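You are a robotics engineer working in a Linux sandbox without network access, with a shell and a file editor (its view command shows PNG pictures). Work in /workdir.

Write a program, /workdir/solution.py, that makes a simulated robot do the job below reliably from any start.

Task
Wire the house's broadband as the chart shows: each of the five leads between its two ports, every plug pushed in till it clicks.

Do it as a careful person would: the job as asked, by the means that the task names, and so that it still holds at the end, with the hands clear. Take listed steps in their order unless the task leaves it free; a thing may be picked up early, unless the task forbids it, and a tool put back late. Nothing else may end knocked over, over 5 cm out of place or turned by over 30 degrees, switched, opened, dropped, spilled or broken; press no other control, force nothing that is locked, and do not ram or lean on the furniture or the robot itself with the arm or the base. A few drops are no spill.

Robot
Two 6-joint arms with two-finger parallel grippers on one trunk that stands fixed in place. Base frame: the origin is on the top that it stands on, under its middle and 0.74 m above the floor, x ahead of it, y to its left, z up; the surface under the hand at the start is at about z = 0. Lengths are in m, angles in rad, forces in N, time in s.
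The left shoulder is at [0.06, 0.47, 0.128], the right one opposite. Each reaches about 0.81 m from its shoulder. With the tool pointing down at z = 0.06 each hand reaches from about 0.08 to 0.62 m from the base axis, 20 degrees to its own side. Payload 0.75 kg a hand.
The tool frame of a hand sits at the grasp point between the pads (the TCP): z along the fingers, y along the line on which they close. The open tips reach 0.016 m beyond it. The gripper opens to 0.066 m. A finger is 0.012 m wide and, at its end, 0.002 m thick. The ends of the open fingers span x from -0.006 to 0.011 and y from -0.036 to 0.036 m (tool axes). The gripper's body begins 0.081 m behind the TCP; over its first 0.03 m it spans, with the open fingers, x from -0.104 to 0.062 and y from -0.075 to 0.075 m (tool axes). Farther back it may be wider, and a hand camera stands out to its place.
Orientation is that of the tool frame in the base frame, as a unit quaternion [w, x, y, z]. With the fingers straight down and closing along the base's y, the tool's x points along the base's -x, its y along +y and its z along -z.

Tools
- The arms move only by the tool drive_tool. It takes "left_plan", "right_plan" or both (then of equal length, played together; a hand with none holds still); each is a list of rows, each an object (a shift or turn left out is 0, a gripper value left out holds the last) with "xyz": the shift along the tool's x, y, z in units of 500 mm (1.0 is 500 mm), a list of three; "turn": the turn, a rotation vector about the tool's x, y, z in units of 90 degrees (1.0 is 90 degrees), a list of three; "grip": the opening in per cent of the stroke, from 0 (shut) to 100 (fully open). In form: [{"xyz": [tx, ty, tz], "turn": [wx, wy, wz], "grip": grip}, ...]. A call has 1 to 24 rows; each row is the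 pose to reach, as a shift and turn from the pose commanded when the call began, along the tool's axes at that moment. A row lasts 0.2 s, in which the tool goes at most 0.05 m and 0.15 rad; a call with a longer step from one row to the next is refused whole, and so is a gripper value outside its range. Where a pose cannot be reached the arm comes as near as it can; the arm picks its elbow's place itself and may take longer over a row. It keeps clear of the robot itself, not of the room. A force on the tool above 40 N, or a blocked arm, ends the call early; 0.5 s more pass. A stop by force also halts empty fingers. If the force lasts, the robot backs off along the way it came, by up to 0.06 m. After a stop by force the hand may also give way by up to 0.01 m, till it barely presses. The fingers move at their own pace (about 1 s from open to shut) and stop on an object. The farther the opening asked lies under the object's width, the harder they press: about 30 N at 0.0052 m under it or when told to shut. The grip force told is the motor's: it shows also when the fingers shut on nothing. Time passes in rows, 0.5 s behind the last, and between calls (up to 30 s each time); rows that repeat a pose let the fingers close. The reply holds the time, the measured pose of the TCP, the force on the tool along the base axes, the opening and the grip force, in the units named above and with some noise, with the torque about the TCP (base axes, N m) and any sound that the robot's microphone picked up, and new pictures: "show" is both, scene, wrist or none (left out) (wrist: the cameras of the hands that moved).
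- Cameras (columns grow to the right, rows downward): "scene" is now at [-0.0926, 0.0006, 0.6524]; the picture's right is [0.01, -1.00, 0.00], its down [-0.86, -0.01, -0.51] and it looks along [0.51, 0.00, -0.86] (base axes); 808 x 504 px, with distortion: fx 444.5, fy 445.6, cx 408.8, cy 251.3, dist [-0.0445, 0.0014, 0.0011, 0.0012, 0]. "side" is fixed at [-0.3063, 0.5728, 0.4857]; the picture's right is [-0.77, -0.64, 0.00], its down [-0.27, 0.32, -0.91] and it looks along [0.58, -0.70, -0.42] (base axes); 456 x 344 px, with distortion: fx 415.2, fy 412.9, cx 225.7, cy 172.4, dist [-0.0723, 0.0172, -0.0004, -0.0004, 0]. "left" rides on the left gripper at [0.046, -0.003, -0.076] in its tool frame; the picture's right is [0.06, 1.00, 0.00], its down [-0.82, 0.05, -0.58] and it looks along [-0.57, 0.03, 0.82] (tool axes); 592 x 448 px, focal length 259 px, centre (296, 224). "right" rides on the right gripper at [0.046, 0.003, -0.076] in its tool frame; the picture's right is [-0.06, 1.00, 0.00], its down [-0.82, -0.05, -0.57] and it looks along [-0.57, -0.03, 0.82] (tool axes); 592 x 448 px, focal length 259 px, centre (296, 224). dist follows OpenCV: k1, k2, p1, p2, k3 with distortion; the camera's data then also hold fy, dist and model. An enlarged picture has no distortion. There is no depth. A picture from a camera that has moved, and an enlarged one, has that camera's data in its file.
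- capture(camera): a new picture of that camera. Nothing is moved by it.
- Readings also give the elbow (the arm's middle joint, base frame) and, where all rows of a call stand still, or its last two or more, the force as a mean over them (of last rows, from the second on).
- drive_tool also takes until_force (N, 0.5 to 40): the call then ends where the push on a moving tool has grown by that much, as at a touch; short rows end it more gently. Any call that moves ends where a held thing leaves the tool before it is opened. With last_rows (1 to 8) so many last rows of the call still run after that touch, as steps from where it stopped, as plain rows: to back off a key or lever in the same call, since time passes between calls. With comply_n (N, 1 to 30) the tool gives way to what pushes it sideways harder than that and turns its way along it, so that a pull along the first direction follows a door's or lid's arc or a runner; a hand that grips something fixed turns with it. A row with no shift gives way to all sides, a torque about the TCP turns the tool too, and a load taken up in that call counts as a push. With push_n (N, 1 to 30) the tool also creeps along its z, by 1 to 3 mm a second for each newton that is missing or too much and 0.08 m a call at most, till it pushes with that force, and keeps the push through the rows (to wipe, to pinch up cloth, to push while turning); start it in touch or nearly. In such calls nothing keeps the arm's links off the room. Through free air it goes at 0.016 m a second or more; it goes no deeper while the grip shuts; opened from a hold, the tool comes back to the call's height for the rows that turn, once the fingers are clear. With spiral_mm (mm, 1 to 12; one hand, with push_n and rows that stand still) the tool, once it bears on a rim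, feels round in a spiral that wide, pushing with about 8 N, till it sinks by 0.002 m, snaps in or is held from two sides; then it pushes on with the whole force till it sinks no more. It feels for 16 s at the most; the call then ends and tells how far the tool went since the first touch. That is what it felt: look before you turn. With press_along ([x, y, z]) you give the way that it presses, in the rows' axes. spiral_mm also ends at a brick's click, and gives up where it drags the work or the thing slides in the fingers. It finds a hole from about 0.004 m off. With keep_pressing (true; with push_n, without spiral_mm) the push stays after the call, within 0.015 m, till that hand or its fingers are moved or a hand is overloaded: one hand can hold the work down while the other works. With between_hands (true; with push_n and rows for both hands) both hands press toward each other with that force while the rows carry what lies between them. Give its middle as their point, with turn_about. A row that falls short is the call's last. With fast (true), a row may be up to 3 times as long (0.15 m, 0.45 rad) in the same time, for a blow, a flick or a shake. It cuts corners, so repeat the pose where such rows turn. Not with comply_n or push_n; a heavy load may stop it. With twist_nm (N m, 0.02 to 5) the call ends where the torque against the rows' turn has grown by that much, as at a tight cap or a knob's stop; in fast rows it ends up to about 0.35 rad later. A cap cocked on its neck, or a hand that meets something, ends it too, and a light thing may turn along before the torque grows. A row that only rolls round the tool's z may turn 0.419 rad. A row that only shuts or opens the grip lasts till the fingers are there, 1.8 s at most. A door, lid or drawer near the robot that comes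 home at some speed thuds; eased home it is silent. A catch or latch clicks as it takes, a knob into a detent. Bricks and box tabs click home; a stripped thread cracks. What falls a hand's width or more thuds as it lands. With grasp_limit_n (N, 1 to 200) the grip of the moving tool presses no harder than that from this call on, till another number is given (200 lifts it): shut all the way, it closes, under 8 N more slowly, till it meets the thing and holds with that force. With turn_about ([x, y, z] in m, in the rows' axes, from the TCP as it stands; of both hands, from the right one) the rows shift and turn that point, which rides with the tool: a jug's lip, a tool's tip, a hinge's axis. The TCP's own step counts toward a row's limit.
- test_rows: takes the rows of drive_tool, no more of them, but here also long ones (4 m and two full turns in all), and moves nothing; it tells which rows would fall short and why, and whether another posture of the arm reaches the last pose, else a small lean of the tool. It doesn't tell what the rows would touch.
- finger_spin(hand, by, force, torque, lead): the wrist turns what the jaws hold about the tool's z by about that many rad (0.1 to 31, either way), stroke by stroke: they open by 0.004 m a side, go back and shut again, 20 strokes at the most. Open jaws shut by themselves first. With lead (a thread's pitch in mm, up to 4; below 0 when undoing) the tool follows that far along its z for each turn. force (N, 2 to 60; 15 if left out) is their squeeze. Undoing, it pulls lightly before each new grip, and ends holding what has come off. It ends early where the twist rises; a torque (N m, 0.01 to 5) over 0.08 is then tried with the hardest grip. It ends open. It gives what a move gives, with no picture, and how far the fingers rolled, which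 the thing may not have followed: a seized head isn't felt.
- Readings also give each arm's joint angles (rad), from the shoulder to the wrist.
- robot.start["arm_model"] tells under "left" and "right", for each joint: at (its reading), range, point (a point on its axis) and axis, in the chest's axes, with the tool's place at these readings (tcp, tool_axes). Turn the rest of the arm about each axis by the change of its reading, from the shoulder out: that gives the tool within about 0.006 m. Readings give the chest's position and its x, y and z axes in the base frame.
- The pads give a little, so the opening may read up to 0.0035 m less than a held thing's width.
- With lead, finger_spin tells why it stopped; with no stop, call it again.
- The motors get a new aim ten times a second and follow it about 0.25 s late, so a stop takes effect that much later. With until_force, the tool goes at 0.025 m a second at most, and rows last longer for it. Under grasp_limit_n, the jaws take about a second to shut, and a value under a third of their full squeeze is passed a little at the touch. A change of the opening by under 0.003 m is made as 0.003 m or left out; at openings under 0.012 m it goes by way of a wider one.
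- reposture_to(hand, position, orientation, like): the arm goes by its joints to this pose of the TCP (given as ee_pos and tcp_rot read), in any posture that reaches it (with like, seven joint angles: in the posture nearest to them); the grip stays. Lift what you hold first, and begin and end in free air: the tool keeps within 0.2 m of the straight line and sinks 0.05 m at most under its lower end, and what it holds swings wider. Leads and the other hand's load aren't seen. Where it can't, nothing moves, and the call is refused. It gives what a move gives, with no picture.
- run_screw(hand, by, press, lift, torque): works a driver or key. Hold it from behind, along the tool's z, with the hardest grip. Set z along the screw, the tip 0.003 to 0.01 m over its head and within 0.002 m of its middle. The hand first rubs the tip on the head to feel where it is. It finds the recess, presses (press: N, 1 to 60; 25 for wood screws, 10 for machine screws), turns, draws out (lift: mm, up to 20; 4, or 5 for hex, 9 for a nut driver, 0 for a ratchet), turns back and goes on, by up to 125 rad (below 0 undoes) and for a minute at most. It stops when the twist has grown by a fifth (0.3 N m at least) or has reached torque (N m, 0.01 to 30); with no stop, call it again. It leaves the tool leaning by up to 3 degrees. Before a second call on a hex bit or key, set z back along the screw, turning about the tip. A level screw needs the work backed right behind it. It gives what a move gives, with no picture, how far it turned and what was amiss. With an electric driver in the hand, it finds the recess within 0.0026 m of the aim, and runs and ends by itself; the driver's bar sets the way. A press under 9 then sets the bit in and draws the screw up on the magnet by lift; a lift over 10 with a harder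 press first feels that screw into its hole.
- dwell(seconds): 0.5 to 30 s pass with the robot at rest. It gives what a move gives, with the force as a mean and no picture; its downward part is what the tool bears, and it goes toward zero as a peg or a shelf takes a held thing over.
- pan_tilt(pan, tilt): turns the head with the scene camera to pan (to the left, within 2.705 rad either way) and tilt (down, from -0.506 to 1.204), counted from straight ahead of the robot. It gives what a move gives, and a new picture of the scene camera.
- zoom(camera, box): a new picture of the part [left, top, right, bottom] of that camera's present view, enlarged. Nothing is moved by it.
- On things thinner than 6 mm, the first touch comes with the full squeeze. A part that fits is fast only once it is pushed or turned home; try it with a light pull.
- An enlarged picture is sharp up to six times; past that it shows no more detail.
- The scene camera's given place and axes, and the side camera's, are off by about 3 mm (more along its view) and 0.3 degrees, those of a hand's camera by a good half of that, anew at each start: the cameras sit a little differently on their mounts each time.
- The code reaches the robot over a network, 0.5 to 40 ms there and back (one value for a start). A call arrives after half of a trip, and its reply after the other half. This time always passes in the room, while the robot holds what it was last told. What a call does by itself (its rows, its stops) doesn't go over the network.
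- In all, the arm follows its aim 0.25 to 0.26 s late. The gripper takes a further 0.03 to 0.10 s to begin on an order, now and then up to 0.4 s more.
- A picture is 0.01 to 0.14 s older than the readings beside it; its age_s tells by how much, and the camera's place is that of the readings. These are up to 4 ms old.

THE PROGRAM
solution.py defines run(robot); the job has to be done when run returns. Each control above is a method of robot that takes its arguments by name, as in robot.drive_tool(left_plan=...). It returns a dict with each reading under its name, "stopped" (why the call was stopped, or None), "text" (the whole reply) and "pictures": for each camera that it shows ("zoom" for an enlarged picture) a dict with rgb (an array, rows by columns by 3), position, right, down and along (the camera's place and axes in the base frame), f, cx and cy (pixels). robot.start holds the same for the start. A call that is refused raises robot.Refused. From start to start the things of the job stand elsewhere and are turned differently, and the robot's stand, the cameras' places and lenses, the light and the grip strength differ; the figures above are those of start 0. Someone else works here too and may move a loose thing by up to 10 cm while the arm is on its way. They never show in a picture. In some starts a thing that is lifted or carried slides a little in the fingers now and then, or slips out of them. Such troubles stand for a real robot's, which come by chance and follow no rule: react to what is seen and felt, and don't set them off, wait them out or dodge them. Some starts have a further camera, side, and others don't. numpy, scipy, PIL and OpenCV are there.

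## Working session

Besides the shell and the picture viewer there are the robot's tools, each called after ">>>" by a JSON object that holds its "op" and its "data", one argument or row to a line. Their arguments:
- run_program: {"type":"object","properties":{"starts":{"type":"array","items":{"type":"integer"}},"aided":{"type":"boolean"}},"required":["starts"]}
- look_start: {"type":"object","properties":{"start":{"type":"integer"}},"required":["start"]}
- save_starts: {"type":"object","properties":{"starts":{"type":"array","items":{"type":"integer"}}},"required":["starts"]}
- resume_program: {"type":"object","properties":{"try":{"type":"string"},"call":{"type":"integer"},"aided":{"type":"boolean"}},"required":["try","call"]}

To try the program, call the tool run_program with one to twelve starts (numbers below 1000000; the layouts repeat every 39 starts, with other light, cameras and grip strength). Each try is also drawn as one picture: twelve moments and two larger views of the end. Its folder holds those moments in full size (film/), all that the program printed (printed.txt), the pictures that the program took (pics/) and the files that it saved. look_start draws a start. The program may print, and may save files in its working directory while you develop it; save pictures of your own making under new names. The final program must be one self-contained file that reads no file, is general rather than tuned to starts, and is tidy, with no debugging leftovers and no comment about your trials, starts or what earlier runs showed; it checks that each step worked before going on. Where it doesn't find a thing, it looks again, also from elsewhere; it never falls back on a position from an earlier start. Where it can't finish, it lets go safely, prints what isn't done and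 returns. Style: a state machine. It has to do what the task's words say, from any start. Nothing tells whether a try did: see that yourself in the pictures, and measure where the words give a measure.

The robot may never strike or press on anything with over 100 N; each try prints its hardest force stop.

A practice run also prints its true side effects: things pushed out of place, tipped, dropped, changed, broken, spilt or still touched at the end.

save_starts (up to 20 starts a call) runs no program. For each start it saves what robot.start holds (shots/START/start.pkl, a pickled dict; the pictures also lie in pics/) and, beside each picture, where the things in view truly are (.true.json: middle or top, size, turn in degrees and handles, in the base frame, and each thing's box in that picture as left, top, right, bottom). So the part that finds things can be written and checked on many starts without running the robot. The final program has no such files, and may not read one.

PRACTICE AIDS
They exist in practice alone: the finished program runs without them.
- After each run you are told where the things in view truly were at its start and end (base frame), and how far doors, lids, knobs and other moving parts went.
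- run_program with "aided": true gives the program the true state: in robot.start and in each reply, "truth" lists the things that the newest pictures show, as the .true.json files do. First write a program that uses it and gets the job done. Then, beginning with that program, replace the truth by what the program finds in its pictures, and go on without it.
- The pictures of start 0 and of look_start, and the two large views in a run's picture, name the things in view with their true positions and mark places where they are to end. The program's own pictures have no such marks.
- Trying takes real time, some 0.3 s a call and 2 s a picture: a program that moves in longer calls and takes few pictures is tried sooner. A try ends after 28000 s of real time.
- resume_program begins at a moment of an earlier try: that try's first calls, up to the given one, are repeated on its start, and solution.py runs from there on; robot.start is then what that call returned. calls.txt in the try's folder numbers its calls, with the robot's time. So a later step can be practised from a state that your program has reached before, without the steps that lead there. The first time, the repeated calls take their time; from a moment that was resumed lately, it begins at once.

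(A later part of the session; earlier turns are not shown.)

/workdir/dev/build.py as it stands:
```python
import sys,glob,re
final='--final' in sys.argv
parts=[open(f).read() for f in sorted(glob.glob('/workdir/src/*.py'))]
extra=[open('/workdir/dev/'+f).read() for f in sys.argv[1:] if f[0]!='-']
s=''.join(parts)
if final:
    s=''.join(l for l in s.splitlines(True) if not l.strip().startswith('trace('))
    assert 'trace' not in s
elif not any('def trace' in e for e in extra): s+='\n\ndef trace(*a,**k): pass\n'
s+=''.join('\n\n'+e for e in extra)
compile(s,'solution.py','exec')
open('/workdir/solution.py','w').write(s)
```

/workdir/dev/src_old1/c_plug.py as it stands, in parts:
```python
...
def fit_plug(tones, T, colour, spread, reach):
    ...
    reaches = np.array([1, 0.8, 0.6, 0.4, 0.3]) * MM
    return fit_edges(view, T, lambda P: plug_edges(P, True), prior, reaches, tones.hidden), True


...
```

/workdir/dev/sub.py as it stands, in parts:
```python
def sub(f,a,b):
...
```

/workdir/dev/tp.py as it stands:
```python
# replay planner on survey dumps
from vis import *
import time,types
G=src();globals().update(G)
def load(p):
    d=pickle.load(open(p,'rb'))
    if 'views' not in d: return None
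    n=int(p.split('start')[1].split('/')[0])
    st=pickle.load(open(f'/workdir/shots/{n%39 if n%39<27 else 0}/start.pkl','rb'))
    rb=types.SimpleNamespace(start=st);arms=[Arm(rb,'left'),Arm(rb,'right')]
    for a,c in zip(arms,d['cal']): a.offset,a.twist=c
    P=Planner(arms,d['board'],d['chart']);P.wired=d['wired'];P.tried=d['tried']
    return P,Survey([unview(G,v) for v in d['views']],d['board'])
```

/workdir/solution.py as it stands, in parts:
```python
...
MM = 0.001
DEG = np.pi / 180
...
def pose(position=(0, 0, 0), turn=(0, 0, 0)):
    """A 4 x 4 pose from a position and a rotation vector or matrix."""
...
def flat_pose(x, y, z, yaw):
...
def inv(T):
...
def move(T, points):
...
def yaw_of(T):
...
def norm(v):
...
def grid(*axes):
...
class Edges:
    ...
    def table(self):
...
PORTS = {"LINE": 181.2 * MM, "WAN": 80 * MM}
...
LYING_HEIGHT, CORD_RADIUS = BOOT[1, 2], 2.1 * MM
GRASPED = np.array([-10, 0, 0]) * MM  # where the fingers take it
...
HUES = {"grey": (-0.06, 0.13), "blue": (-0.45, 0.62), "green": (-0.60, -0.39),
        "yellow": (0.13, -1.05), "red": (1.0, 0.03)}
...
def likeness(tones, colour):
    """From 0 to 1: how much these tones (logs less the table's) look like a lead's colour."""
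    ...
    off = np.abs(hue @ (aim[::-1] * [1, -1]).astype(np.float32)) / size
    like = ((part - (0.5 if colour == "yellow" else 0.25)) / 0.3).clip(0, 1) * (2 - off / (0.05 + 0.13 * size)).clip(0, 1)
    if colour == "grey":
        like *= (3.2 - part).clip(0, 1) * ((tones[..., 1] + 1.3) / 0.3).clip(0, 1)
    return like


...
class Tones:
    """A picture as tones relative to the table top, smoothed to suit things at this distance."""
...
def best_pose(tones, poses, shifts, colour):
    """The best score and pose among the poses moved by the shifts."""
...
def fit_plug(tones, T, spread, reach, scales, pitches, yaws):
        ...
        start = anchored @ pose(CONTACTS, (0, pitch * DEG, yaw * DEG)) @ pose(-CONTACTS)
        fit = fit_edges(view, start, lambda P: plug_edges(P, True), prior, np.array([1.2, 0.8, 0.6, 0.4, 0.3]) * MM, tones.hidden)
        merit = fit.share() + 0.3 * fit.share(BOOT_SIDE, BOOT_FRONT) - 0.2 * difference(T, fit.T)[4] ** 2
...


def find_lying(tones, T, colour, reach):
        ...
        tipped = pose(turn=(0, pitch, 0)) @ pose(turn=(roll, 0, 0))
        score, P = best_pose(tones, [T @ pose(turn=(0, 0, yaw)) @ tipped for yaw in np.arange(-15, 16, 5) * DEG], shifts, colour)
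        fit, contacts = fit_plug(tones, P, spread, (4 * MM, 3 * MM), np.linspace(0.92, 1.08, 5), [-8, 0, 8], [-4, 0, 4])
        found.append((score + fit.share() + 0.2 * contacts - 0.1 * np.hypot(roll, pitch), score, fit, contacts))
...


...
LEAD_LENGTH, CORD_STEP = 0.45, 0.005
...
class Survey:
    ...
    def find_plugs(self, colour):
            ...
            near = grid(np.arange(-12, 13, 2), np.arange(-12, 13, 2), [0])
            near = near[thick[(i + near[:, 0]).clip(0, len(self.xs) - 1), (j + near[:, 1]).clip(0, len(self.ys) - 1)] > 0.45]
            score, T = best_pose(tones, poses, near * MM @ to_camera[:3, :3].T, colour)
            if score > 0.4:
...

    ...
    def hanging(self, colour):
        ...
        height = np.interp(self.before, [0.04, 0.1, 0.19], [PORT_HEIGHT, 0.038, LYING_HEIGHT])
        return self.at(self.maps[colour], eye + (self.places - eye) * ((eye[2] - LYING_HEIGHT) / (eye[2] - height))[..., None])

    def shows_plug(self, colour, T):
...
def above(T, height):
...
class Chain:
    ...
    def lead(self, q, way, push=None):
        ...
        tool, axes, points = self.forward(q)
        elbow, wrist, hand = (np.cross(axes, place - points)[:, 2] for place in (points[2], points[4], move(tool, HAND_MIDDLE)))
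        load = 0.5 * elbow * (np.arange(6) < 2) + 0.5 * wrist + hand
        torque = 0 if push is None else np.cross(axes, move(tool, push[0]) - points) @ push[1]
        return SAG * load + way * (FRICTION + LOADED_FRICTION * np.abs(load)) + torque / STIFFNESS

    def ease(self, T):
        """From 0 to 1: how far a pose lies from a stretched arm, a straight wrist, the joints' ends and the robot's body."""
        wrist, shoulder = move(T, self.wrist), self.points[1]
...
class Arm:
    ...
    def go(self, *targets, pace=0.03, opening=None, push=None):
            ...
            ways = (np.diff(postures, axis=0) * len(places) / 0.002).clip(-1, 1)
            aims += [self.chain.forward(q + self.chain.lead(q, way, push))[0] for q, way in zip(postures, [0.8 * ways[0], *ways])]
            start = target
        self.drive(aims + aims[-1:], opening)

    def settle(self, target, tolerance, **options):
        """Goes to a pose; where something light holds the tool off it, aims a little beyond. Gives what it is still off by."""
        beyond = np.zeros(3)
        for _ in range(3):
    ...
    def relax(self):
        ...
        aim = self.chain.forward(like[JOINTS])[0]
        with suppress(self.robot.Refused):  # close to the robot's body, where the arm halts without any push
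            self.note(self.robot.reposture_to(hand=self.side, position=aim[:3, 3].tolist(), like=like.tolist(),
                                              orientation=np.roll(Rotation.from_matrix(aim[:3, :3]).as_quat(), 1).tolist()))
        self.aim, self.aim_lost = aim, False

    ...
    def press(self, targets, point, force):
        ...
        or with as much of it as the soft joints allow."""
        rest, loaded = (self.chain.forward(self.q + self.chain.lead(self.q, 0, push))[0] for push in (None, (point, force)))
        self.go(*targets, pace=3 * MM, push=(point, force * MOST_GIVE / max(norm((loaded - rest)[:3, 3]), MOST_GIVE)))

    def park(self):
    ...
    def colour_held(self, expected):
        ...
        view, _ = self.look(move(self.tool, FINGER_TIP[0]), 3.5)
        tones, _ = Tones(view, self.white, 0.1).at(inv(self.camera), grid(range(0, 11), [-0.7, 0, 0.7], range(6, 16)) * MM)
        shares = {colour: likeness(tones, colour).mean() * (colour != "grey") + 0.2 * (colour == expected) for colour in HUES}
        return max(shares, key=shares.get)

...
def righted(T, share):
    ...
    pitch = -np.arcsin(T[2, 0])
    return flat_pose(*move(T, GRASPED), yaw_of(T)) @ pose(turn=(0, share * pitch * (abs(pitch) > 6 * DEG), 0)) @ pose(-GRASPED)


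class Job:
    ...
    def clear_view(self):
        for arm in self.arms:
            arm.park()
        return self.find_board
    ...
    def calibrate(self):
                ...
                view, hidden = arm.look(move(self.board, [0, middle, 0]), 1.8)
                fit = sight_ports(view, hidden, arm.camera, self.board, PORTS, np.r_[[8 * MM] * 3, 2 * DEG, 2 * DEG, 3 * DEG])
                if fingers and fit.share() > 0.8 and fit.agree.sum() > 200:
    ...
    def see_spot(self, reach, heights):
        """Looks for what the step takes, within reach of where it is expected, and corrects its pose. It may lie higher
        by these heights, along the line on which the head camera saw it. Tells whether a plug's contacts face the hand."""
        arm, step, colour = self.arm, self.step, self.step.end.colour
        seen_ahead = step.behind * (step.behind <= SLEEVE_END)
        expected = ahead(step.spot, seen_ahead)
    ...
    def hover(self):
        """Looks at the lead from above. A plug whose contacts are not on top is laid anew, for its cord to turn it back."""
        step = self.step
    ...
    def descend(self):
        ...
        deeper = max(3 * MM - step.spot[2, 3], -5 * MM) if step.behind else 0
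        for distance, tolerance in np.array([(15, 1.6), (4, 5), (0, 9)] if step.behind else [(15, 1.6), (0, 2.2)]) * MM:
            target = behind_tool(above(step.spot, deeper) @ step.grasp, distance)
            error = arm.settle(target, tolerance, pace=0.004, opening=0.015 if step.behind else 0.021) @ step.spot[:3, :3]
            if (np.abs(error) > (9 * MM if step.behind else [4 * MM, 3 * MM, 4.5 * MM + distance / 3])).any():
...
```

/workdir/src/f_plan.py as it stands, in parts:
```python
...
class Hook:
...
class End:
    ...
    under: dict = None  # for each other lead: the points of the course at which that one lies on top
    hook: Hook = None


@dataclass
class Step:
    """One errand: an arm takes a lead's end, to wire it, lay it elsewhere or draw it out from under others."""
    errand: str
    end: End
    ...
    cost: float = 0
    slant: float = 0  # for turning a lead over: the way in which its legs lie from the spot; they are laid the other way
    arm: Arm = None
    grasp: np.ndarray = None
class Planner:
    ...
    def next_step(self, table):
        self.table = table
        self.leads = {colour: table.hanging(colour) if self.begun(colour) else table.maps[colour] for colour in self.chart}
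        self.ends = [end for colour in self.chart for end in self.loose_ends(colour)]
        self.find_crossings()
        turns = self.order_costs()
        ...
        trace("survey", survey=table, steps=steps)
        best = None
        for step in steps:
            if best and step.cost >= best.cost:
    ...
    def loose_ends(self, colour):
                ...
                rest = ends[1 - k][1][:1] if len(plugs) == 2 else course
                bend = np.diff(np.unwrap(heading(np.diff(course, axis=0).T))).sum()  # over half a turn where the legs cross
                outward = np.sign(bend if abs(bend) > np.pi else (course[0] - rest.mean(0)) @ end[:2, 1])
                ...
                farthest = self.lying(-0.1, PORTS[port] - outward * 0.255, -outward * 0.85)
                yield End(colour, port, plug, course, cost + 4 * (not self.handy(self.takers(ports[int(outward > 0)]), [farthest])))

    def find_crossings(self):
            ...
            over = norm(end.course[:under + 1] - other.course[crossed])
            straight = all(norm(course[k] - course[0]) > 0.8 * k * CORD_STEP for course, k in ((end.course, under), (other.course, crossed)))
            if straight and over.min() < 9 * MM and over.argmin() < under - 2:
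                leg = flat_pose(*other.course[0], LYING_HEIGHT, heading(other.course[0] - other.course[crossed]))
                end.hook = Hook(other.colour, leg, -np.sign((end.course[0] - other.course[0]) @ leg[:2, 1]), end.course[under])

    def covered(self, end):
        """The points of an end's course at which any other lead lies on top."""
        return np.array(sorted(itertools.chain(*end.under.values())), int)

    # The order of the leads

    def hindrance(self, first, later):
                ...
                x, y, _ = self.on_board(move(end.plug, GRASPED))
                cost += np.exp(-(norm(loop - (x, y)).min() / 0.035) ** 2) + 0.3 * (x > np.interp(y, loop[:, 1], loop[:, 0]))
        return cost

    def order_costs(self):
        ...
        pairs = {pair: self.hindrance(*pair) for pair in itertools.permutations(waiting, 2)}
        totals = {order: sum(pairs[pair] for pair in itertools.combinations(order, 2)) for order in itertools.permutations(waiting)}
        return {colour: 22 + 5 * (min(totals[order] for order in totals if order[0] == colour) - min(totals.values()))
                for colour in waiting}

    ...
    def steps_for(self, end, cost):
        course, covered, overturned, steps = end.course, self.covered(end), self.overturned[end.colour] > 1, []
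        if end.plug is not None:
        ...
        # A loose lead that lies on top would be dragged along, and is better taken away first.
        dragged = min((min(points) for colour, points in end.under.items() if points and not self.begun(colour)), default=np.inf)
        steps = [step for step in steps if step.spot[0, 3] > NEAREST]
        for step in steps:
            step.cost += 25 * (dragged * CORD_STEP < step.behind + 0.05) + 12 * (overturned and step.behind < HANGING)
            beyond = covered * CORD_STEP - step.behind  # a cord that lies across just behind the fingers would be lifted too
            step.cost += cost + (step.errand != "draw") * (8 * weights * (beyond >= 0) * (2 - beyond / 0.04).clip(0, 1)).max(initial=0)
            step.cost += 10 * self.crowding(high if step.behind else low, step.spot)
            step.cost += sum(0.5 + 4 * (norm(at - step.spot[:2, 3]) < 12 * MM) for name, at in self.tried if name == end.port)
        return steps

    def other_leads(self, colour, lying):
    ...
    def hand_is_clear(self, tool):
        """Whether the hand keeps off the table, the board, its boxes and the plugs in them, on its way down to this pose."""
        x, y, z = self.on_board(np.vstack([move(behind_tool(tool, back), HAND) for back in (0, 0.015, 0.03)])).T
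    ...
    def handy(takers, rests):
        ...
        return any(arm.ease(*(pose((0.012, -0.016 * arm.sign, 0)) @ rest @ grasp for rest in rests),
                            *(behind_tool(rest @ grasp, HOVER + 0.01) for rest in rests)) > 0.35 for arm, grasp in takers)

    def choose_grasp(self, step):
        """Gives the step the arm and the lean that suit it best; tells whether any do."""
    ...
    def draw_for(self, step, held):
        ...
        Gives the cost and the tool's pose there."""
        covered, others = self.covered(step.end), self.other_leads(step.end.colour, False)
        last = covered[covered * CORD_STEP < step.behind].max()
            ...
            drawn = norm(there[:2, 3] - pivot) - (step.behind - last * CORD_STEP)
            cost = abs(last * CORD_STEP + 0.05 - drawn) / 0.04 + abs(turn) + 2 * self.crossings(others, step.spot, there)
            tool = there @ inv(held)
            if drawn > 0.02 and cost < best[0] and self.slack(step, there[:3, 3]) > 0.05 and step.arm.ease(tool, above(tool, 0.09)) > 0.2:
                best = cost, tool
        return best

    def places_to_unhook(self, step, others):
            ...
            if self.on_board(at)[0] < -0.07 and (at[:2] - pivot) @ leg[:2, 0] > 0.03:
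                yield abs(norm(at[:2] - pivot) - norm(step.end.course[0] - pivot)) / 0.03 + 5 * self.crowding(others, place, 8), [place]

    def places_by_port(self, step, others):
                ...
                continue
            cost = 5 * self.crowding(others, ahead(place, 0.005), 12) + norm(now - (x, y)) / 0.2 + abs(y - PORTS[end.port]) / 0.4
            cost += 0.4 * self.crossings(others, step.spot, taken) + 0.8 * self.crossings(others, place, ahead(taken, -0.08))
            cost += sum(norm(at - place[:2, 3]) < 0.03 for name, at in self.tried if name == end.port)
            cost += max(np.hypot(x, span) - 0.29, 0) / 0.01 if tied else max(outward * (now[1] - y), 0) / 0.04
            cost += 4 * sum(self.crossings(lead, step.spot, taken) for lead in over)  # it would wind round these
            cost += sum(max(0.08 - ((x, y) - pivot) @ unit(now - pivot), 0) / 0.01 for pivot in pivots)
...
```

```bash
cd /workdir/dev && python3 - <<'EOF'
from sub import *
sub('c','''    like = ((part - (0.5 if colour == "yellow" else 0.25)) / 0.3).clip(0, 1) * (2 - off / (0.05 + 0.13 * size)).clip(0, 1)
''','''    like = ((part - (0.5 if colour == "yellow" else 0.25)) / 0.3).clip(0, 1)
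    like *= (2 - off / (0.05 + 0.13 * size)).clip(0, 1)
''')
sub('c','''    best = None
    for pitch, yaw in''','''    best, reaches = None, np.array([1.2, 0.8, 0.6, 0.4, 0.3]) * MM
    for pitch, yaw in''')
sub('c','prior, np.array([1.2, 0.8, 0.6, 0.4, 0.3]) * MM, tones.hidden)','prior, reaches, tones.hidden)')
sub('c','''        score, P = best_pose(tones, [T @ pose(turn=(0, 0, yaw)) @ tipped for yaw in np.arange(-15, 16, 5) * DEG], shifts, colour)
''','''        poses = [T @ pose(turn=(0, 0, yaw)) @ tipped for yaw in np.arange(-15, 16, 5) * DEG]
        score, P = best_pose(tones, poses, shifts, colour)
''')
sub('s','''            near = near[thick[(i + near[:, 0]).clip(0, len(self.xs) - 1), (j + near[:, 1]).clip(0, len(self.ys) - 1)] > 0.45]
''','''            rows, columns = (near[:, :2] + (i, j)).clip(0, np.array(thick.shape) - 1).T
            near = near[thick[rows, columns] > 0.45]
''')
sub('s','''        return self.at(self.maps[colour], eye + (self.places - eye) * ((eye[2] - LYING_HEIGHT) / (eye[2] - height))[..., None])
''','''        scale = (eye[2] - LYING_HEIGHT) / (eye[2] - height)
        return self.at(self.maps[colour], eye + (self.places - eye) * scale[..., None])
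''')
sub('e','''        elbow, wrist, hand = (np.cross(axes, place - points)[:, 2] for place in (points[2], points[4], move(tool, HAND_MIDDLE)))
''','''        elbow, wrist, hand = (np.cross(axes, place - points)[:, 2]
                              for place in (points[2], points[4], move(tool, HAND_MIDDLE)))
''')
sub('e','''"""From 0 to 1: how far a pose lies from a stretched arm, a straight wrist, the joints' ends and the robot's body."""''',
'''"""From 0 to 1: how far a pose lies from a stretched arm, a straight wrist, the joints' ends and the trunk."""''')
sub('e','''            aims += [self.chain.forward(q + self.chain.lead(q, way, push))[0] for q, way in zip(postures, [0.8 * ways[0], *ways])]
''','''            aims += [self.chain.forward(q + self.chain.lead(q, way, push))[0]
                     for q, way in zip(postures, [0.8 * ways[0], *ways])]
''')
sub('e','''aims a little beyond. Gives what it is still off by."""''','''aims a little beyond.
        Gives what it is still off by."""''')
sub('e','''        with suppress(self.robot.Refused):  # close to the robot's body, where the arm halts without any push
            self.note(self.robot.reposture_to(hand=self.side, position=aim[:3, 3].tolist(), like=like.tolist(),
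                                              orientation=np.roll(Rotation.from_matrix(aim[:3, :3]).as_quat(), 1).tolist()))
''','''        orientation = np.roll(Rotation.from_matrix(aim[:3, :3]).as_quat(), 1)
        with suppress(self.robot.Refused):  # close to the robot's body, where the arm halts without any push
            self.note(self.robot.reposture_to(hand=self.side, position=aim[:3, 3].tolist(),
                                              orientation=orientation.tolist(), like=like.tolist()))
''')
sub('e','''        rest, loaded = (self.chain.forward(self.q + self.chain.lead(self.q, 0, push))[0] for push in (None, (point, force)))
''','''        rest, loaded = (self.chain.forward(self.q + self.chain.lead(self.q, 0, push))[0]
                        for push in (None, (point, force)))
''')
sub('e','''        tones, _ = Tones(view, self.white, 0.1).at(inv(self.camera), grid(range(0, 11), [-0.7, 0, 0.7], range(6, 16)) * MM)
        shares = {colour: likeness(tones, colour).mean() * (colour != "grey") + 0.2 * (colour == expected) for colour in HUES}
''','''        between = grid(range(0, 11), [-0.7, 0, 0.7], range(6, 16)) * MM
        tones, _ = Tones(view, self.white, 0.1).at(inv(self.camera), between)
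        shares = {colour: likeness(tones, colour).mean() * (colour != "grey") + 0.2 * (colour == expected)
                  for colour in HUES}
''')
sub('p','''    slant: float = 0  # for turning a lead over: the way in which its legs lie from the spot; they are laid the other way
''','''    slant: float = 0  # to turn a lead over: the way in which its legs lie from the spot; they are laid the other way
''')
sub('p','''        self.leads = {colour: table.hanging(colour) if self.begun(colour) else table.maps[colour] for colour in self.chart}
''','''        self.leads = {colour: table.hanging(colour) if self.begun(colour) else table.maps[colour]
                      for colour in self.chart}
''')
sub('p','''  # over half a turn where the legs cross''','''  # over pi where the legs cross''')
sub('p','''                yield End(colour, port, plug, course, cost + 4 * (not self.handy(self.takers(ports[int(outward > 0)]), [farthest])))
''','''                cost += 4 * (not self.handy(self.takers(ports[int(outward > 0)]), [farthest]))
                yield End(colour, port, plug, course, cost)
''')
sub('p','''            straight = all(norm(course[k] - course[0]) > 0.8 * k * CORD_STEP for course, k in ((end.course, under), (other.course, crossed)))
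''','''            straight = all(norm(course[k] - course[0]) > 0.8 * k * CORD_STEP
                           for course, k in ((end.course, under), (other.course, crossed)))
''')
sub('p','''                end.hook = Hook(other.colour, leg, -np.sign((end.course[0] - other.course[0]) @ leg[:2, 1]), end.course[under])
''','''                side = -np.sign((end.course[0] - other.course[0]) @ leg[:2, 1])
                end.hook = Hook(other.colour, leg, side, end.course[under])
''')
sub('p','''                cost += np.exp(-(norm(loop - (x, y)).min() / 0.035) ** 2) + 0.3 * (x > np.interp(y, loop[:, 1], loop[:, 0]))
''','''                inside = x > np.interp(y, loop[:, 1], loop[:, 0])
                cost += np.exp(-(norm(loop - (x, y)).min() / 0.035) ** 2) + 0.3 * inside
''')
sub('p','''        totals = {order: sum(pairs[pair] for pair in itertools.combinations(order, 2)) for order in itertools.permutations(waiting)}
''','''        totals = {order: sum(pairs[pair] for pair in itertools.combinations(order, 2))
                  for order in itertools.permutations(waiting)}
''')
sub('p','''        dragged = min((min(points) for colour, points in end.under.items() if points and not self.begun(colour)), default=np.inf)
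''','''        dragged = min((min(points) for colour, points in end.under.items() if points and not self.begun(colour)),
                      default=np.inf)
''')
sub('p','''            beyond = covered * CORD_STEP - step.behind  # a cord that lies across just behind the fingers would be lifted too
            step.cost += cost + (step.errand != "draw") * (8 * weights * (beyond >= 0) * (2 - beyond / 0.04).clip(0, 1)).max(initial=0)
''','''            # A cord that lies across just behind the fingers would be lifted too.
            beyond = covered * CORD_STEP - step.behind
            lifted = (weights * (beyond >= 0) * (2 - beyond / 0.04).clip(0, 1)).max(initial=0)
            step.cost += cost + 8 * lifted * (step.errand != "draw")
''')
sub('p','''            step.cost += sum(0.5 + 4 * (norm(at - step.spot[:2, 3]) < 12 * MM) for name, at in self.tried if name == end.port)
''','''            step.cost += sum(0.5 + 4 * (norm(at - step.spot[:2, 3]) < 12 * MM)
                             for name, at in self.tried if name == end.port)
''')
sub('p','''"""Whether the hand keeps off the table, the board, its boxes and the plugs in them, on its way down to this pose."""''',
'''"""Whether the hand, on its way down to this pose, keeps off the table, the board and the plugs in it."""''')
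sub('p','''                            *(behind_tool(rest @ grasp, HOVER + 0.01) for rest in rests)) > 0.35 for arm, grasp in takers)
''','''                            *(behind_tool(rest @ grasp, HOVER + 0.01) for rest in rests)) > 0.35
                   for arm, grasp in takers)
''')
sub('p','''            cost = abs(last * CORD_STEP + 0.05 - drawn) / 0.04 + abs(turn) + 2 * self.crossings(others, step.spot, there)
            tool = there @ inv(held)
            if drawn > 0.02 and cost < best[0] and self.slack(step, there[:3, 3]) > 0.05 and step.arm.ease(tool, above(tool, 0.09)) > 0.2:
''','''            cost = abs(last * CORD_STEP + 0.05 - drawn) / 0.04 + abs(turn)
            cost += 2 * self.crossings(others, step.spot, there)
            tool = there @ inv(held)
            if (drawn > 0.02 and cost < best[0] and self.slack(step, there[:3, 3]) > 0.05
                    and step.arm.ease(tool, above(tool, 0.09)) > 0.2):
''')
sub('p','''                yield abs(norm(at[:2] - pivot) - norm(step.end.course[0] - pivot)) / 0.03 + 5 * self.crowding(others, place, 8), [place]
''','''                drawn = norm(at[:2] - pivot) - norm(step.end.course[0] - pivot)
                yield abs(drawn) / 0.03 + 5 * self.crowding(others, place, 8), [place]
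''')
sub('p','''            cost = 5 * self.crowding(others, ahead(place, 0.005), 12) + norm(now - (x, y)) / 0.2 + abs(y - PORTS[end.port]) / 0.4
            cost += 0.4 * self.crossings(others, step.spot, taken) + 0.8 * self.crossings(others, place, ahead(taken, -0.08))
''','''            cost = 5 * self.crowding(others, ahead(place, 0.005), 12)
            cost += norm(now - (x, y)) / 0.2 + abs(y - PORTS[end.port]) / 0.4
            cost += 0.4 * self.crossings(others, step.spot, taken)
            cost += 0.8 * self.crossings(others, place, ahead(taken, -0.08))
''')
sub('g','''    return flat_pose(*move(T, GRASPED), yaw_of(T)) @ pose(turn=(0, share * pitch * (abs(pitch) > 6 * DEG), 0)) @ pose(-GRASPED)
''','''    pitch *= share * (abs(pitch) > 6 * DEG)
    return flat_pose(*move(T, GRASPED), yaw_of(T)) @ pose(turn=(0, pitch, 0)) @ pose(-GRASPED)
''')
sub('g','''        for arm in self.arms:
            middle = PORTS''','''        spread = np.r_[[8 * MM] * 3, 2 * DEG, 2 * DEG, 3 * DEG]
        for arm in self.arms:
            middle = PORTS''')
sub('g','PORTS, np.r_[[8 * MM] * 3, 2 * DEG, 2 * DEG, 3 * DEG])','PORTS, spread)')
sub('g','''        """Looks for what the step takes, within reach of where it is expected, and corrects its pose. It may lie higher
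        by these heights, along the line on which the head camera saw it. Tells whether a plug's contacts face the hand."""
''','''        """Looks for what the step takes, within reach of where it is expected, and corrects its pose.
        It may lie higher by these heights, along the line on which the head camera saw it.
        Tells whether a plug's contacts face the hand."""
''')
sub('g','''"""Looks at the lead from above. A plug whose contacts are not on top is laid anew, for its cord to turn it back."""''',
'''"""Looks at the lead from above. A plug that is the wrong way up is laid anew, for its cord to turn it back."""''')
sub('g','''        for distance, tolerance in np.array([(15, 1.6), (4, 5), (0, 9)] if step.behind else [(15, 1.6), (0, 2.2)]) * MM:
''','''        opening, halts = (0.015, [(15, 1.6), (4, 5), (0, 9)]) if step.behind else (0.021, [(15, 1.6), (0, 2.2)])
        for distance, tolerance in np.array(halts) * MM:
''')
sub('g','opening=0.015 if step.behind else 0.021) @','opening=opening) @')
sub('p','''    def covered(self, end):
        """The points of an end's course at which any other lead lies on top."""
        return np.array(sorted(itertools.chain(*end.under.values())), int)

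''','')
sub('p','''    hook: Hook = None

''','''    hook: Hook = None

    def covered(self):
        """The points of the course at which any other lead lies on top."""
        return np.array(sorted(itertools.chain(*self.under.values())), int)

''')
import re
f='/workdir/src/f_plan.py';s=open(f).read()
s=s.replace('self.covered(end)','end.covered()').replace('self.covered(step.end)','step.end.covered()');open(f,'w').write(s)
EOF
cd /workdir; grep -n 'covered(' src/*.py dev/tr.py; python3 dev/build.py --final && awk 'length($0)>120' solution.py; python3 -c "import solution" && sed -n '/^class Job/,/Getting to know/p' solution.py
```

```text
src/f_plan.py:45:    def covered(self):
src/f_plan.py:192:        course, covered, overturned, steps = end.course, end.covered(), self.overturned[end.colour] > 1, []
src/f_plan.py:296:        covered, others = step.end.covered(), self.other_leads(step.end.colour, False)
src/f_plan.py:326:        pivots = [self.on_board([*end.course[k], 0])[:2] for k in end.covered()[:1] if k < 36]
class Job:
    """The state machine. Each state does its part, checks it and gives the next state."""

    def __init__(self, robot):
        self.robot, self.head = robot, Head(robot)
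        self.arms = [Arm(robot, "left"), Arm(robot, "right")]
        self.board = self.plan = self.step = self.arm = self.upright = self.held = self.beyond = None
        self.rounds = self.attempts = self.troubles = 0

    def run(self):
        state = self.clear_view
        while state:
            try:
                state = state()
            except (Trouble, self.robot.Refused) as trouble:
                print(f"{state.__name__}: {trouble}")
                state = self.after_trouble(state)
        if self.plan is None:
            print("Not done: no lead is wired.")
            return
        for colour, ports in self.plan.chart.items():
            for port in set(ports) - self.plan.wired:
                print(f"Not done: the {colour} lead is not in {port}.")

    def after_trouble(self, state):
        """The state that follows one that failed."""
        self.troubles += 1
        if self.step is None or self.troubles > 7:
            return None
        return {self.recover: self.let_go, self.lay_down: self.put_back, self.put_back: self.let_go,
                self.let_go: self.withdraw, self.withdraw: self.withdraw}.get(state, self.recover)

    # Getting to know the place
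```

```bash
cd /workdir && cat dev/tr.py && ls dev | tr '\n' ' '
```

```text
import pickle,time,re
np.set_printoptions(precision=2,suppress=True,linewidth=250)
LOG=open('log.txt','w');NS=[0];NOW=[0.]
def _f(a):
    if isinstance(a,np.ndarray) and a.shape==(6,): return '['+' '.join('%.1f'%v for v in np.r_[a[:3]*1000,a[3:]/DEG])+']'
    if isinstance(a,(float,np.floating)): return '%.3g'%a
    return str(a)
def trace(tag,*a,view=None,fits=(),survey=None,steps=(),**k):
    s=''
    if tag=='nudge':
        print('      %.1f nudge'%NOW[0],*['['+' '.join('%.1f'%v for v in x*1000)+']' for x in a],file=LOG,flush=True);return
    if view is not None:
        im=np.ascontiguousarray(view.rgb[...,::-1].astype(np.uint8))
        for fit in fits:
            px=view.pixels(move(fit.T,fit.table[:,:3]))
            for p,v,g in zip(px,fit.visible,fit.agree):
                if abs(p).max()<5000: cv2.circle(im,(int(p[0]*8),int(p[1]*8)),8,(0,255,0) if g else (255,0,255) if v else (255,128,0),-1,cv2.LINE_AA,3)
        NS[0]+=1;s='s%03d'%NS[0];cv2.imwrite('%s_%s.jpg'%(s,tag),im,[1,80])
    if survey is not None:
        im=np.zeros(survey.places.shape,np.float32)
        for j,t in enumerate(survey.tones):
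            m=sample(t.view.rgb,t.view.pixels(move(inv(t.view.T),survey.places)))
            use=(survey.source==j)|((survey.source<0)&t.view.inside(t.view.pixels(move(inv(t.view.T),survey.places))))
            im[use]=m[use]
        im=np.ascontiguousarray(im[::-1,::-1,::-1].astype(np.uint8))
        P=lambda p:(int((survey.ys[-1]-p[1])*1000),int((survey.xs[-1]-p[0])*1000))
        for c,ps in survey.plugs.items():
            for p in ps:
                cv2.line(im,P(move(p.T,[.013,0,0])),P(move(p.T,[.03,0,0])),(255,0,255),1);cv2.putText(im,'%d'%(p.score*100),P(move(p.T,[.04,0,0])),0,.35,(0,0,0),1)
        for t in steps[:14]:
            if t.behind: cv2.circle(im,P(t.spot[:3,3]),2,(255,255,255),-1)
        NS[0]+=1;s='s%03d'%NS[0];cv2.imwrite('%s_%s.jpg'%(s,tag),im[90:,60:-60],[1,85])
        a=[' | '.join('%s>%s %s%d %.1f'%(t.end.colour[:4],t.end.port,t.errand,t.behind*1000,t.cost) for t in steps[:12])]
    print(('' if tag in('state','step','trouble') else '   ')+'%.1f'%NOW[0],tag,*map(_f,a),s,file=LOG,flush=True)
_note=Arm.note
def _n(self,reply):
    _note(self,reply);NOW[0]=reply['time_s']
    for l in reply['text'].split('\n'):
        if not re.match(r'(left_|right_|time_s|chest|head p|left joints|right joints|stops so|stopped in|$)',l) and NOW[0]>0: trace('text',l[:200])
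Arm.note=_n
_go=Arm.go
def _g(self,*t,**k):
    q0=self.q;r=_go(self,*t,**k);c=self.chain
    q=c.inverse(self.read,self.q);qt=c.inverse(self.as_read(t[-1]),self.q);qa=c.inverse(self.aim,self.q)
    if q is not None and qt is not None and qa is not None:
        F=lambda x:'['+' '.join('%.0f'%v for v in x*1000)+']'
        print('      %.1f go'%NOW[0],self.side[0],'moved',F(q-q0),'err',F(q-qt),'lead',F(qa-q),'tcp',F((self.tool-t[-1])[:3,3]),'q',np.round(q,2),file=LOG,flush=True)
    return r
Arm.go=_g

def _dump(name):
    f=globals()[name]
    def g(tones,*a):
        v=tones.view
        pickle.dump(dict(name=name,png=cv2.imencode('.png',v.rgb.astype(np.uint8))[1],f=v.f,centre=v.centre,T=v.T,hidden=None if tones.hidden is None else cv2.imencode('.png',tones.hidden.astype(np.uint8))[1],white=WH[0],args=a),open('s%03d.pkl'%(NS[0]+1),'wb'))
        return f(tones,*a)
    globals()[name]=g
WH=[0];_ti=Tones.__init__
def _t(self,view,white,*a): WH[0]=white;_ti(self,view,white,*a)
Tones.__init__=_t
for n in ('find_lying','find_held','find_cord'): _dump(n)
_ns=Planner.next_step
def _x(self,table):
    pickle.dump(dict(views=[dict(png=cv2.imencode('.png',t.view.rgb.astype(np.uint8))[1],f=t.view.f,centre=t.view.centre,T=t.view.T) for t in table.tones],board=self.board,chart=self.chart,wired=self.wired,tried=self.tried,cal=[(a.offset,a.twist) for a in self.arms]),open('s%03d.pkl'%(NS[0]+1),'wb'))
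    return _ns(self,table)
Planner.next_step=_x
an1.py an10.py an11.py an12.py an2.py an3.py an4.py an5.py an6.py an7.py an9.py bad.py brd.py build.py cal.pkl cam.py cl.py col.py d1.py e1.py e2.py e3.py e4.py e5.py en.py few.py fing.py fm.py geo1.py geo2.py geo3.py geo4.py hp.py kin.py lg.sh lib0.py mkb.py mont.py own.py pp.py ps.py r1.py rs.py rs2.py src_old1 src_old2 src_old3 src_old4 src_old5 src_old6 src_old7 src_old8 sub.py sum.py sv.py sv2.py t1.py t2.py t3.py t4.py t5.py t6.py t7.py t8.py t9.py tb.py tc.py tc2.py td.py tf.py tg.py th.py th2.py tl.py tl2.py tp.py tp2.py tp3.py tpit.py tq.py tr.py tro.py ts.py tw.py v vis.py x0.py x1.py x2.py 
```

>>> {"op": "run_program", "data": {
  "starts": [42,46,47,57,63,178]
}}

```text
start 42: the program ran to its end; ended at 669 s after 377 calls; force stops 0; side effects: none; picture: runs/066_start42/film.png
truly, at the start (base frame, m): grey lead middle [0.278, 0.363, 0.003]; grey plug middle [0.404, 0.392, 0.006], turned -93.0 degrees; grey plug middle [0.4, 0.32, 0.006], turned -93.0 degrees; blue lead middle [0.21, -0.042, 0.003]; blue plug middle [0.316, 0.032, 0.006], turned -71.0 degrees; blue plug middle [0.339, -0.036, 0.006], turned -71.0 degrees; green lead middle [0.279, 0.236, 0.003]; green plug middle [0.406, 0.26, 0.006], turned -95.0 degrees; green plug middle [0.4, 0.188, 0.006], turned -95.0 degrees; yellow lead middle [0.218, -0.245, 0.003]; yellow plug middle [0.334, -0.188, 0.006], turned -80.0 degrees; yellow plug middle [0.347, -0.259, 0.006], turned -80.0 degrees; red lead middle [0.275, 0.039, 0.004]; red plug middle [0.396, 0.086, 0.006], turned -84.0 degrees; red plug middle [0.403, 0.014, 0.006], turned -84.0 degrees; wiring chart middle [0.685, 0.096, 0.173], turned -91.0 degrees
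truly, at the end (base frame, m): grey lead middle [0.353, 0.233, 0.029]; grey plug middle [0.473, 0.285, 0.054], turned -90.0 degrees; grey plug middle [0.474, 0.184, 0.054], turned -90.0 degrees; blue lead middle [0.354, 0.002, 0.027]; blue plug middle [0.473, 0.07, 0.054], turned -89.0 degrees; blue plug middle [0.473, -0.062, 0.054], turned -90.0 degrees; green lead middle [0.364, 0.017, 0.034]; green plug middle [0.474, 0.138, 0.054], turned -90.0 degrees; green plug middle [0.475, -0.104, 0.054], turned -90.0 degrees; yellow lead middle [0.358, -0.056, 0.029]; yellow plug middle [0.474, 0.036, 0.054], turned -90.0 degrees; yellow plug middle [0.474, -0.146, 0.054], turned -91.0 degrees; red lead middle [0.377, -0.042, 0.028]; red plug middle [0.474, 0.104, 0.054], turned -90.0 degrees; red plug middle [0.475, -0.188, 0.054], turned -90.0 degrees

start 46: the program ran to its end; ended at 707 s after 405 calls; force stops 0; side effects: none; picture: runs/066_start46/film.png
truly, at the start (base frame, m): grey lead middle [0.261, 0.342, 0.003]; grey plug middle [0.39, 0.349, 0.006], turned -103.0 degrees; grey plug middle [0.374, 0.279, 0.006], turned -103.0 degrees; blue lead middle [0.162, -0.153, 0.004]; blue plug middle [0.288, -0.102, 0.006], turned -80.0 degrees; blue plug middle [0.28, -0.172, 0.006], turned -78.0 degrees; green lead middle [0.249, 0.152, 0.003]; green plug middle [0.378, 0.157, 0.006], turned -104.0 degrees; green plug middle [0.361, 0.087, 0.006], turned -104.0 degrees; yellow lead middle [0.165, -0.238, 0.004]; yellow plug middle [0.286, -0.246, 0.006], turned -111.0 degrees; yellow plug middle [0.282, -0.3, 0.006], turned -105.0 degrees; red lead middle [0.25, -0.047, 0.003]; red plug middle [0.353, 0.031, 0.006], turned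 -69.0 degrees; red plug middle [0.379, -0.036, 0.006], turned -69.0 degrees; wiring chart middle [0.647, -0.002, 0.173], turned -89.0 degrees
truly, at the end (base frame, m): grey lead middle [0.303, 0.183, 0.029]; grey plug middle [0.423, 0.235, 0.054], turned -90.0 degrees; grey plug middle [0.424, 0.134, 0.054], turned -90.0 degrees; blue lead middle [0.31, -0.067, 0.023]; blue plug middle [0.424, 0.02, 0.054], turned -89.0 degrees; blue plug middle [0.425, -0.112, 0.054], turned -90.0 degrees; green lead middle [0.315, -0.033, 0.031]; green plug middle [0.424, 0.088, 0.054], turned -89.0 degrees; green plug middle [0.424, -0.154, 0.054], turned -90.0 degrees; yellow lead middle [0.308, -0.105, 0.031]; yellow plug middle [0.424, -0.014, 0.054], turned -89.0 degrees; yellow plug middle [0.425, -0.196, 0.054], turned -90.0 degrees; red lead middle [0.326, -0.09, 0.028]; red plug middle [0.424, 0.054, 0.054], turned -89.0 degrees; red plug middle [0.423, -0.237, 0.054], turned -92.0 degrees

start 47: the program ran to its end; ended at 846 s after 473 calls; force stops 0; side effects: none; picture: runs/066_start47/film.png
truly, at the start (base frame, m): grey lead middle [0.272, 0.223, 0.004]; grey plug middle [0.403, 0.255, 0.006], turned -88.0 degrees; grey plug middle [0.388, 0.19, 0.007], turned -86.0 degrees; blue lead middle [0.171, -0.058, 0.003]; blue plug middle [0.299, -0.042, 0.006], turned -99.0 degrees; blue plug middle [0.288, -0.113, 0.006], turned -99.0 degrees; green lead middle [0.278, 0.145, 0.004]; green plug middle [0.4, 0.12, 0.006], turned -117.0 degrees; green plug middle [0.383, 0.068, 0.006], turned -113.0 degrees; yellow lead middle [0.276, -0.255, 0.003]; yellow plug middle [0.398, -0.212, 0.006], turned -86.0 degrees; yellow plug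 middle [0.402, -0.284, 0.006], turned -87.0 degrees; red lead middle [0.281, -0.037, 0.004]; red plug middle [0.409, -0.016, 0.006], turned -96.0 degrees; red plug middle [0.401, -0.088, 0.006], turned -96.0 degrees; wiring chart middle [0.697, -0.036, 0.173], turned -89.0 degrees
truly, at the end (base frame, m): grey lead middle [0.354, 0.132, 0.028]; grey plug middle [0.474, 0.185, 0.054], turned -90.0 degrees; grey plug middle [0.474, 0.084, 0.054], turned -90.0 degrees; blue lead middle [0.355, -0.098, 0.027]; blue plug middle [0.474, -0.03, 0.054], turned -90.0 degrees; blue plug middle [0.474, -0.162, 0.054], turned -90.0 degrees; green lead middle [0.364, -0.082, 0.034]; green plug middle [0.474, 0.038, 0.054], turned -90.0 degrees; green plug middle [0.474, -0.204, 0.054], turned -92.0 degrees; yellow lead middle [0.358, -0.156, 0.029]; yellow plug middle [0.474, -0.064, 0.054], turned -90.0 degrees; yellow plug middle [0.474, -0.246, 0.054], turned -90.0 degrees; red lead middle [0.377, -0.142, 0.028]; red plug middle [0.474, 0.004, 0.054], turned -90.0 degrees; red plug middle [0.474, -0.288, 0.054], turned -91.0 degrees
grasp: the fingers did not close on the lead alone

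start 57: the program ran to its end; ended at 683 s after 406 calls; force stops 0; side effects: none; picture: runs/066_start57/film.png
truly, at the start (base frame, m): grey lead middle [0.15, 0.274, 0.004]; grey plug middle [0.285, 0.302, 0.006], turned -90.0 degrees; grey plug middle [0.262, 0.233, 0.006], turned -90.0 degrees; blue lead middle [0.099, -0.131, 0.003]; blue plug middle [0.225, -0.103, 0.006], turned -94.0 degrees; blue plug middle [0.22, -0.175, 0.006], turned -94.0 degrees; green lead middle [0.117, 0.195, 0.004]; green plug middle [0.233, 0.147, 0.006], turned -129.0 degrees; green plug middle [0.197, 0.093, 0.006], turned -126.0 degrees; yellow lead middle [0.143, -0.277, 0.003]; yellow plug middle [0.271, -0.256, 0.006], turned -97.0 degrees; yellow plug middle [0.262, -0.328, 0.006], turned -97.0 degrees; red lead middle [0.147, -0.032, 0.003]; red plug middle [0.258, 0.036, 0.006], turned -75.0 degrees; red plug middle [0.277, -0.034, 0.006], turned -75.0 degrees; wiring chart middle [0.548, -0.036, 0.173], turned -90.0 degrees
truly, at the end (base frame, m): grey lead middle [0.204, 0.187, 0.028]; grey plug middle [0.324, 0.235, 0.054], turned -90.0 degrees; grey plug middle [0.324, 0.134, 0.054], turned -90.0 degrees; blue lead middle [0.212, -0.072, 0.022]; blue plug middle [0.324, 0.02, 0.054], turned -89.0 degrees; blue plug middle [0.324, -0.112, 0.054], turned -90.0 degrees; green lead middle [0.214, -0.032, 0.033]; green plug middle [0.324, 0.088, 0.054], turned -90.0 degrees; green plug middle [0.323, -0.154, 0.054], turned -91.0 degrees; yellow lead middle [0.208, -0.105, 0.03]; yellow plug middle [0.324, -0.014, 0.054], turned -90.0 degrees; yellow plug middle [0.324, -0.196, 0.054], turned -91.0 degrees; red lead middle [0.226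, -0.09, 0.029]; red plug middle [0.324, 0.054, 0.054], turned -90.0 degrees; red plug middle [0.324, -0.238, 0.054], turned -91.0 degrees
descend: the fingers did not get down beside the lead

start 63: the program ran to its end; ended at 814 s after 477 calls; force stops 0; side effects: none; picture: runs/066_start63/film.png
truly, at the start (base frame, m): grey lead middle [0.082, 0.285, 0.003]; grey plug middle [0.202, 0.334, 0.006], turned -84.0 degrees; grey plug middle [0.209, 0.262, 0.006], turned -84.0 degrees; blue lead middle [0.121, -0.118, 0.004]; blue plug middle [0.225, -0.047, 0.006], turned -76.0 degrees; blue plug middle [0.255, -0.114, 0.006], turned -71.0 degrees; green lead middle [0.06, 0.111, 0.004]; green plug middle [0.179, 0.152, 0.006], turned -91.0 degrees; green plug middle [0.19, 0.065, 0.006], turned -96.0 degrees; yellow lead middle [0.081, -0.184, 0.004]; yellow plug middle [0.207, -0.209, 0.007], turned -117.0 degrees; yellow plug middle [0.174, -0.275, 0.006], turned -118.0 degrees; red lead middle [0.146, 0.163, 0.003]; red plug middle [0.279, 0.168, 0.006], turned -104.0 degrees; red plug middle [0.254, 0.1, 0.006], turned -101.0 degrees; wiring chart middle [0.535, 0.029, 0.173], turned -89.0 degrees
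truly, at the end (base frame, m): grey lead middle [0.204, 0.232, 0.029]; grey plug middle [0.324, 0.285, 0.054], turned -90.0 degrees; grey plug middle [0.324, 0.184, 0.054], turned -90.0 degrees; blue lead middle [0.209, -0.016, 0.026]; blue plug middle [0.324, 0.07, 0.054], turned -90.0 degrees; blue plug middle [0.323, -0.062, 0.054], turned -90.0 degrees; green lead middle [0.222, 0.024, 0.033]; green plug middle [0.324, 0.138, 0.054], turned -90.0 degrees; green plug middle [0.324, -0.104, 0.054], turned -91.0 degrees; yellow lead middle [0.208, -0.057, 0.03]; yellow plug middle [0.324, 0.036, 0.054], turned -90.0 degrees; yellow plug middle [0.324, -0.146, 0.054], turned -90.0 degrees; red lead middle [0.227, -0.033, 0.029]; red plug middle [0.324, 0.104, 0.054], turned -90.0 degrees; red plug middle [0.324, -0.187, 0.054], turned -92.0 degrees
carry: the plug has slid too far in the fingers

start 178: the program ran to its end; ended at 590 s after 363 calls; force stops 0; side effects: none; picture: runs/066_start178/film.png
truly, at the start (base frame, m): grey lead middle [0.189, 0.192, 0.003]; grey plug middle [0.312, 0.233, 0.006], turned -87.0 degrees; grey plug middle [0.315, 0.162, 0.006], turned -87.0 degrees; blue lead middle [0.177, -0.288, 0.006]; blue plug middle [0.29, -0.225, 0.006], turned -82.0 degrees; blue plug middle [0.303, -0.296, 0.006], turned -81.0 degrees; green lead middle [0.188, 0.001, 0.003]; green plug middle [0.306, 0.055, 0.006], turned -82.0 degrees; green plug middle [0.316, -0.017, 0.006], turned -82.0 degrees; yellow lead middle [0.099, -0.222, 0.004]; yellow plug middle [0.225, -0.245, 0.007], turned -118.0 degrees; yellow plug middle [0.195, -0.311, 0.006], turned -117.0 degrees; red lead middle [0.16, -0.157, 0.004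]; red plug middle [0.272, -0.094, 0.006], turned -77.0 degrees; red plug middle [0.289, -0.163, 0.006], turned -76.0 degrees; wiring chart middle [0.591, -0.126, 0.173], turned -92.0 degrees
truly, at the end (base frame, m): grey lead middle [0.254, 0.082, 0.029]; grey plug middle [0.374, 0.135, 0.054], turned -90.0 degrees; grey plug middle [0.374, 0.034, 0.054], turned -90.0 degrees; blue lead middle [0.274, -0.185, 0.026]; blue plug middle [0.374, -0.08, 0.054], turned -89.0 degrees; blue plug middle [0.374, -0.212, 0.054], turned -89.0 degrees; green lead middle [0.265, -0.133, 0.03]; green plug middle [0.374, -0.012, 0.054], turned -90.0 degrees; green plug middle [0.375, -0.254, 0.054], turned -91.0 degrees; yellow lead middle [0.259, -0.204, 0.027]; yellow plug middle [0.374, -0.114, 0.054], turned -89.0 degrees; yellow plug middle [0.374, -0.296, 0.054], turned -90.0 degrees; red lead middle [0.276, -0.195, 0.03]; red plug middle [0.374, -0.046, 0.054], turned -89.0 degrees; red plug middle [0.374, -0.338, 0.054], turned -91.0 degrees
```

```bash
cd /workdir/dev && cat tp3.py | head -40; ls ../shots | head -50 | tr '\n' ' '; ls ../runs/*/s*_survey.jpg | wc -l
```

```text
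from tp import *
P,S=load(sorted(glob.glob('/workdir/runs/043_start7/s0*_survey.jpg'))[3].replace('_survey.jpg','.pkl'));P.table=S
for a in P.arms: print(a.side,[round(P.port_ease(a,'LAN 2',grasp_pose(l)),2) for l in LEANS],a.chain.span)
for e in P.loose_ends('red'):
    for s in list(P.steps_for('red',*e))[:9]: print(round(s.behind,3),s.to_port,round(s.cost,1),P.choose_grasp(s) and (s.arm.side,P.place_for(s,inv(s.grasp))[0]),end='; ')
0 1 10 11 12 13 14 15 16 17 18 19 2 20 21 22 23 24 25 26 3 4 5 6 7 8 9 1669
```

View /workdir/runs/066_start63/film.png

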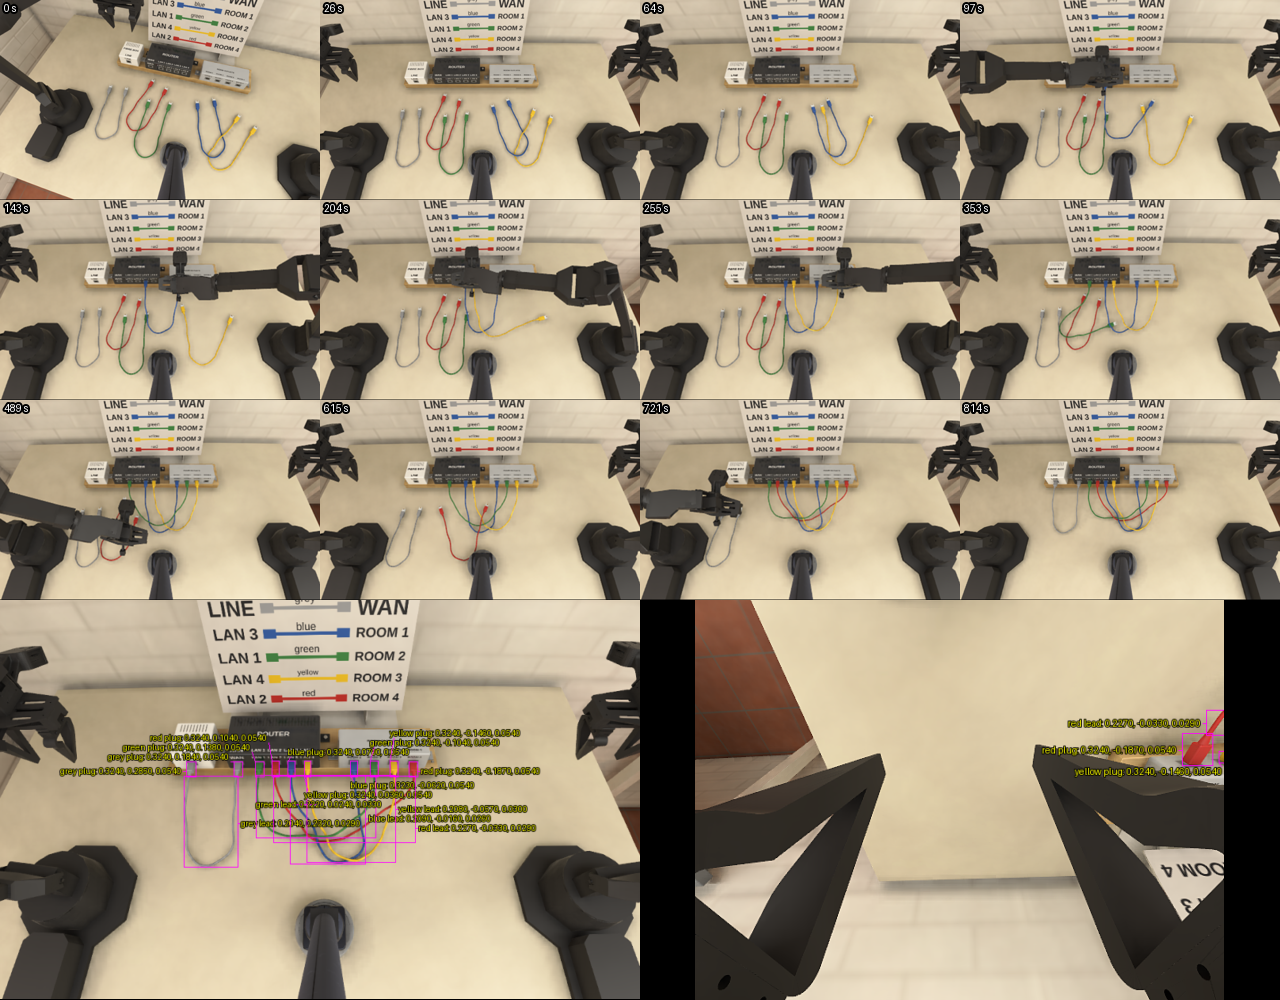

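```bash
cd /workdir/dev && cat tp.py
```

```text
# replay planner on survey dumps
from vis import *
import time,types
G=src();globals().update(G)
def load(p):
    d=pickle.load(open(p,'rb'))
    if 'views' not in d: return None
    n=int(p.split('start')[1].split('/')[0])
    st=pickle.load(open(f'/workdir/shots/{n%39 if n%39<27 else 0}/start.pkl','rb'))
    rb=types.SimpleNamespace(start=st);arms=[Arm(rb,'left'),Arm(rb,'right')]
    for a,c in zip(arms,d['cal']): a.offset,a.twist=c
    P=Planner(arms,d['board'],d['chart']);P.wired=d['wired'];P.tried=d['tried']
    return P,Survey([unview(G,v) for v in d['views']],d['board'])
```

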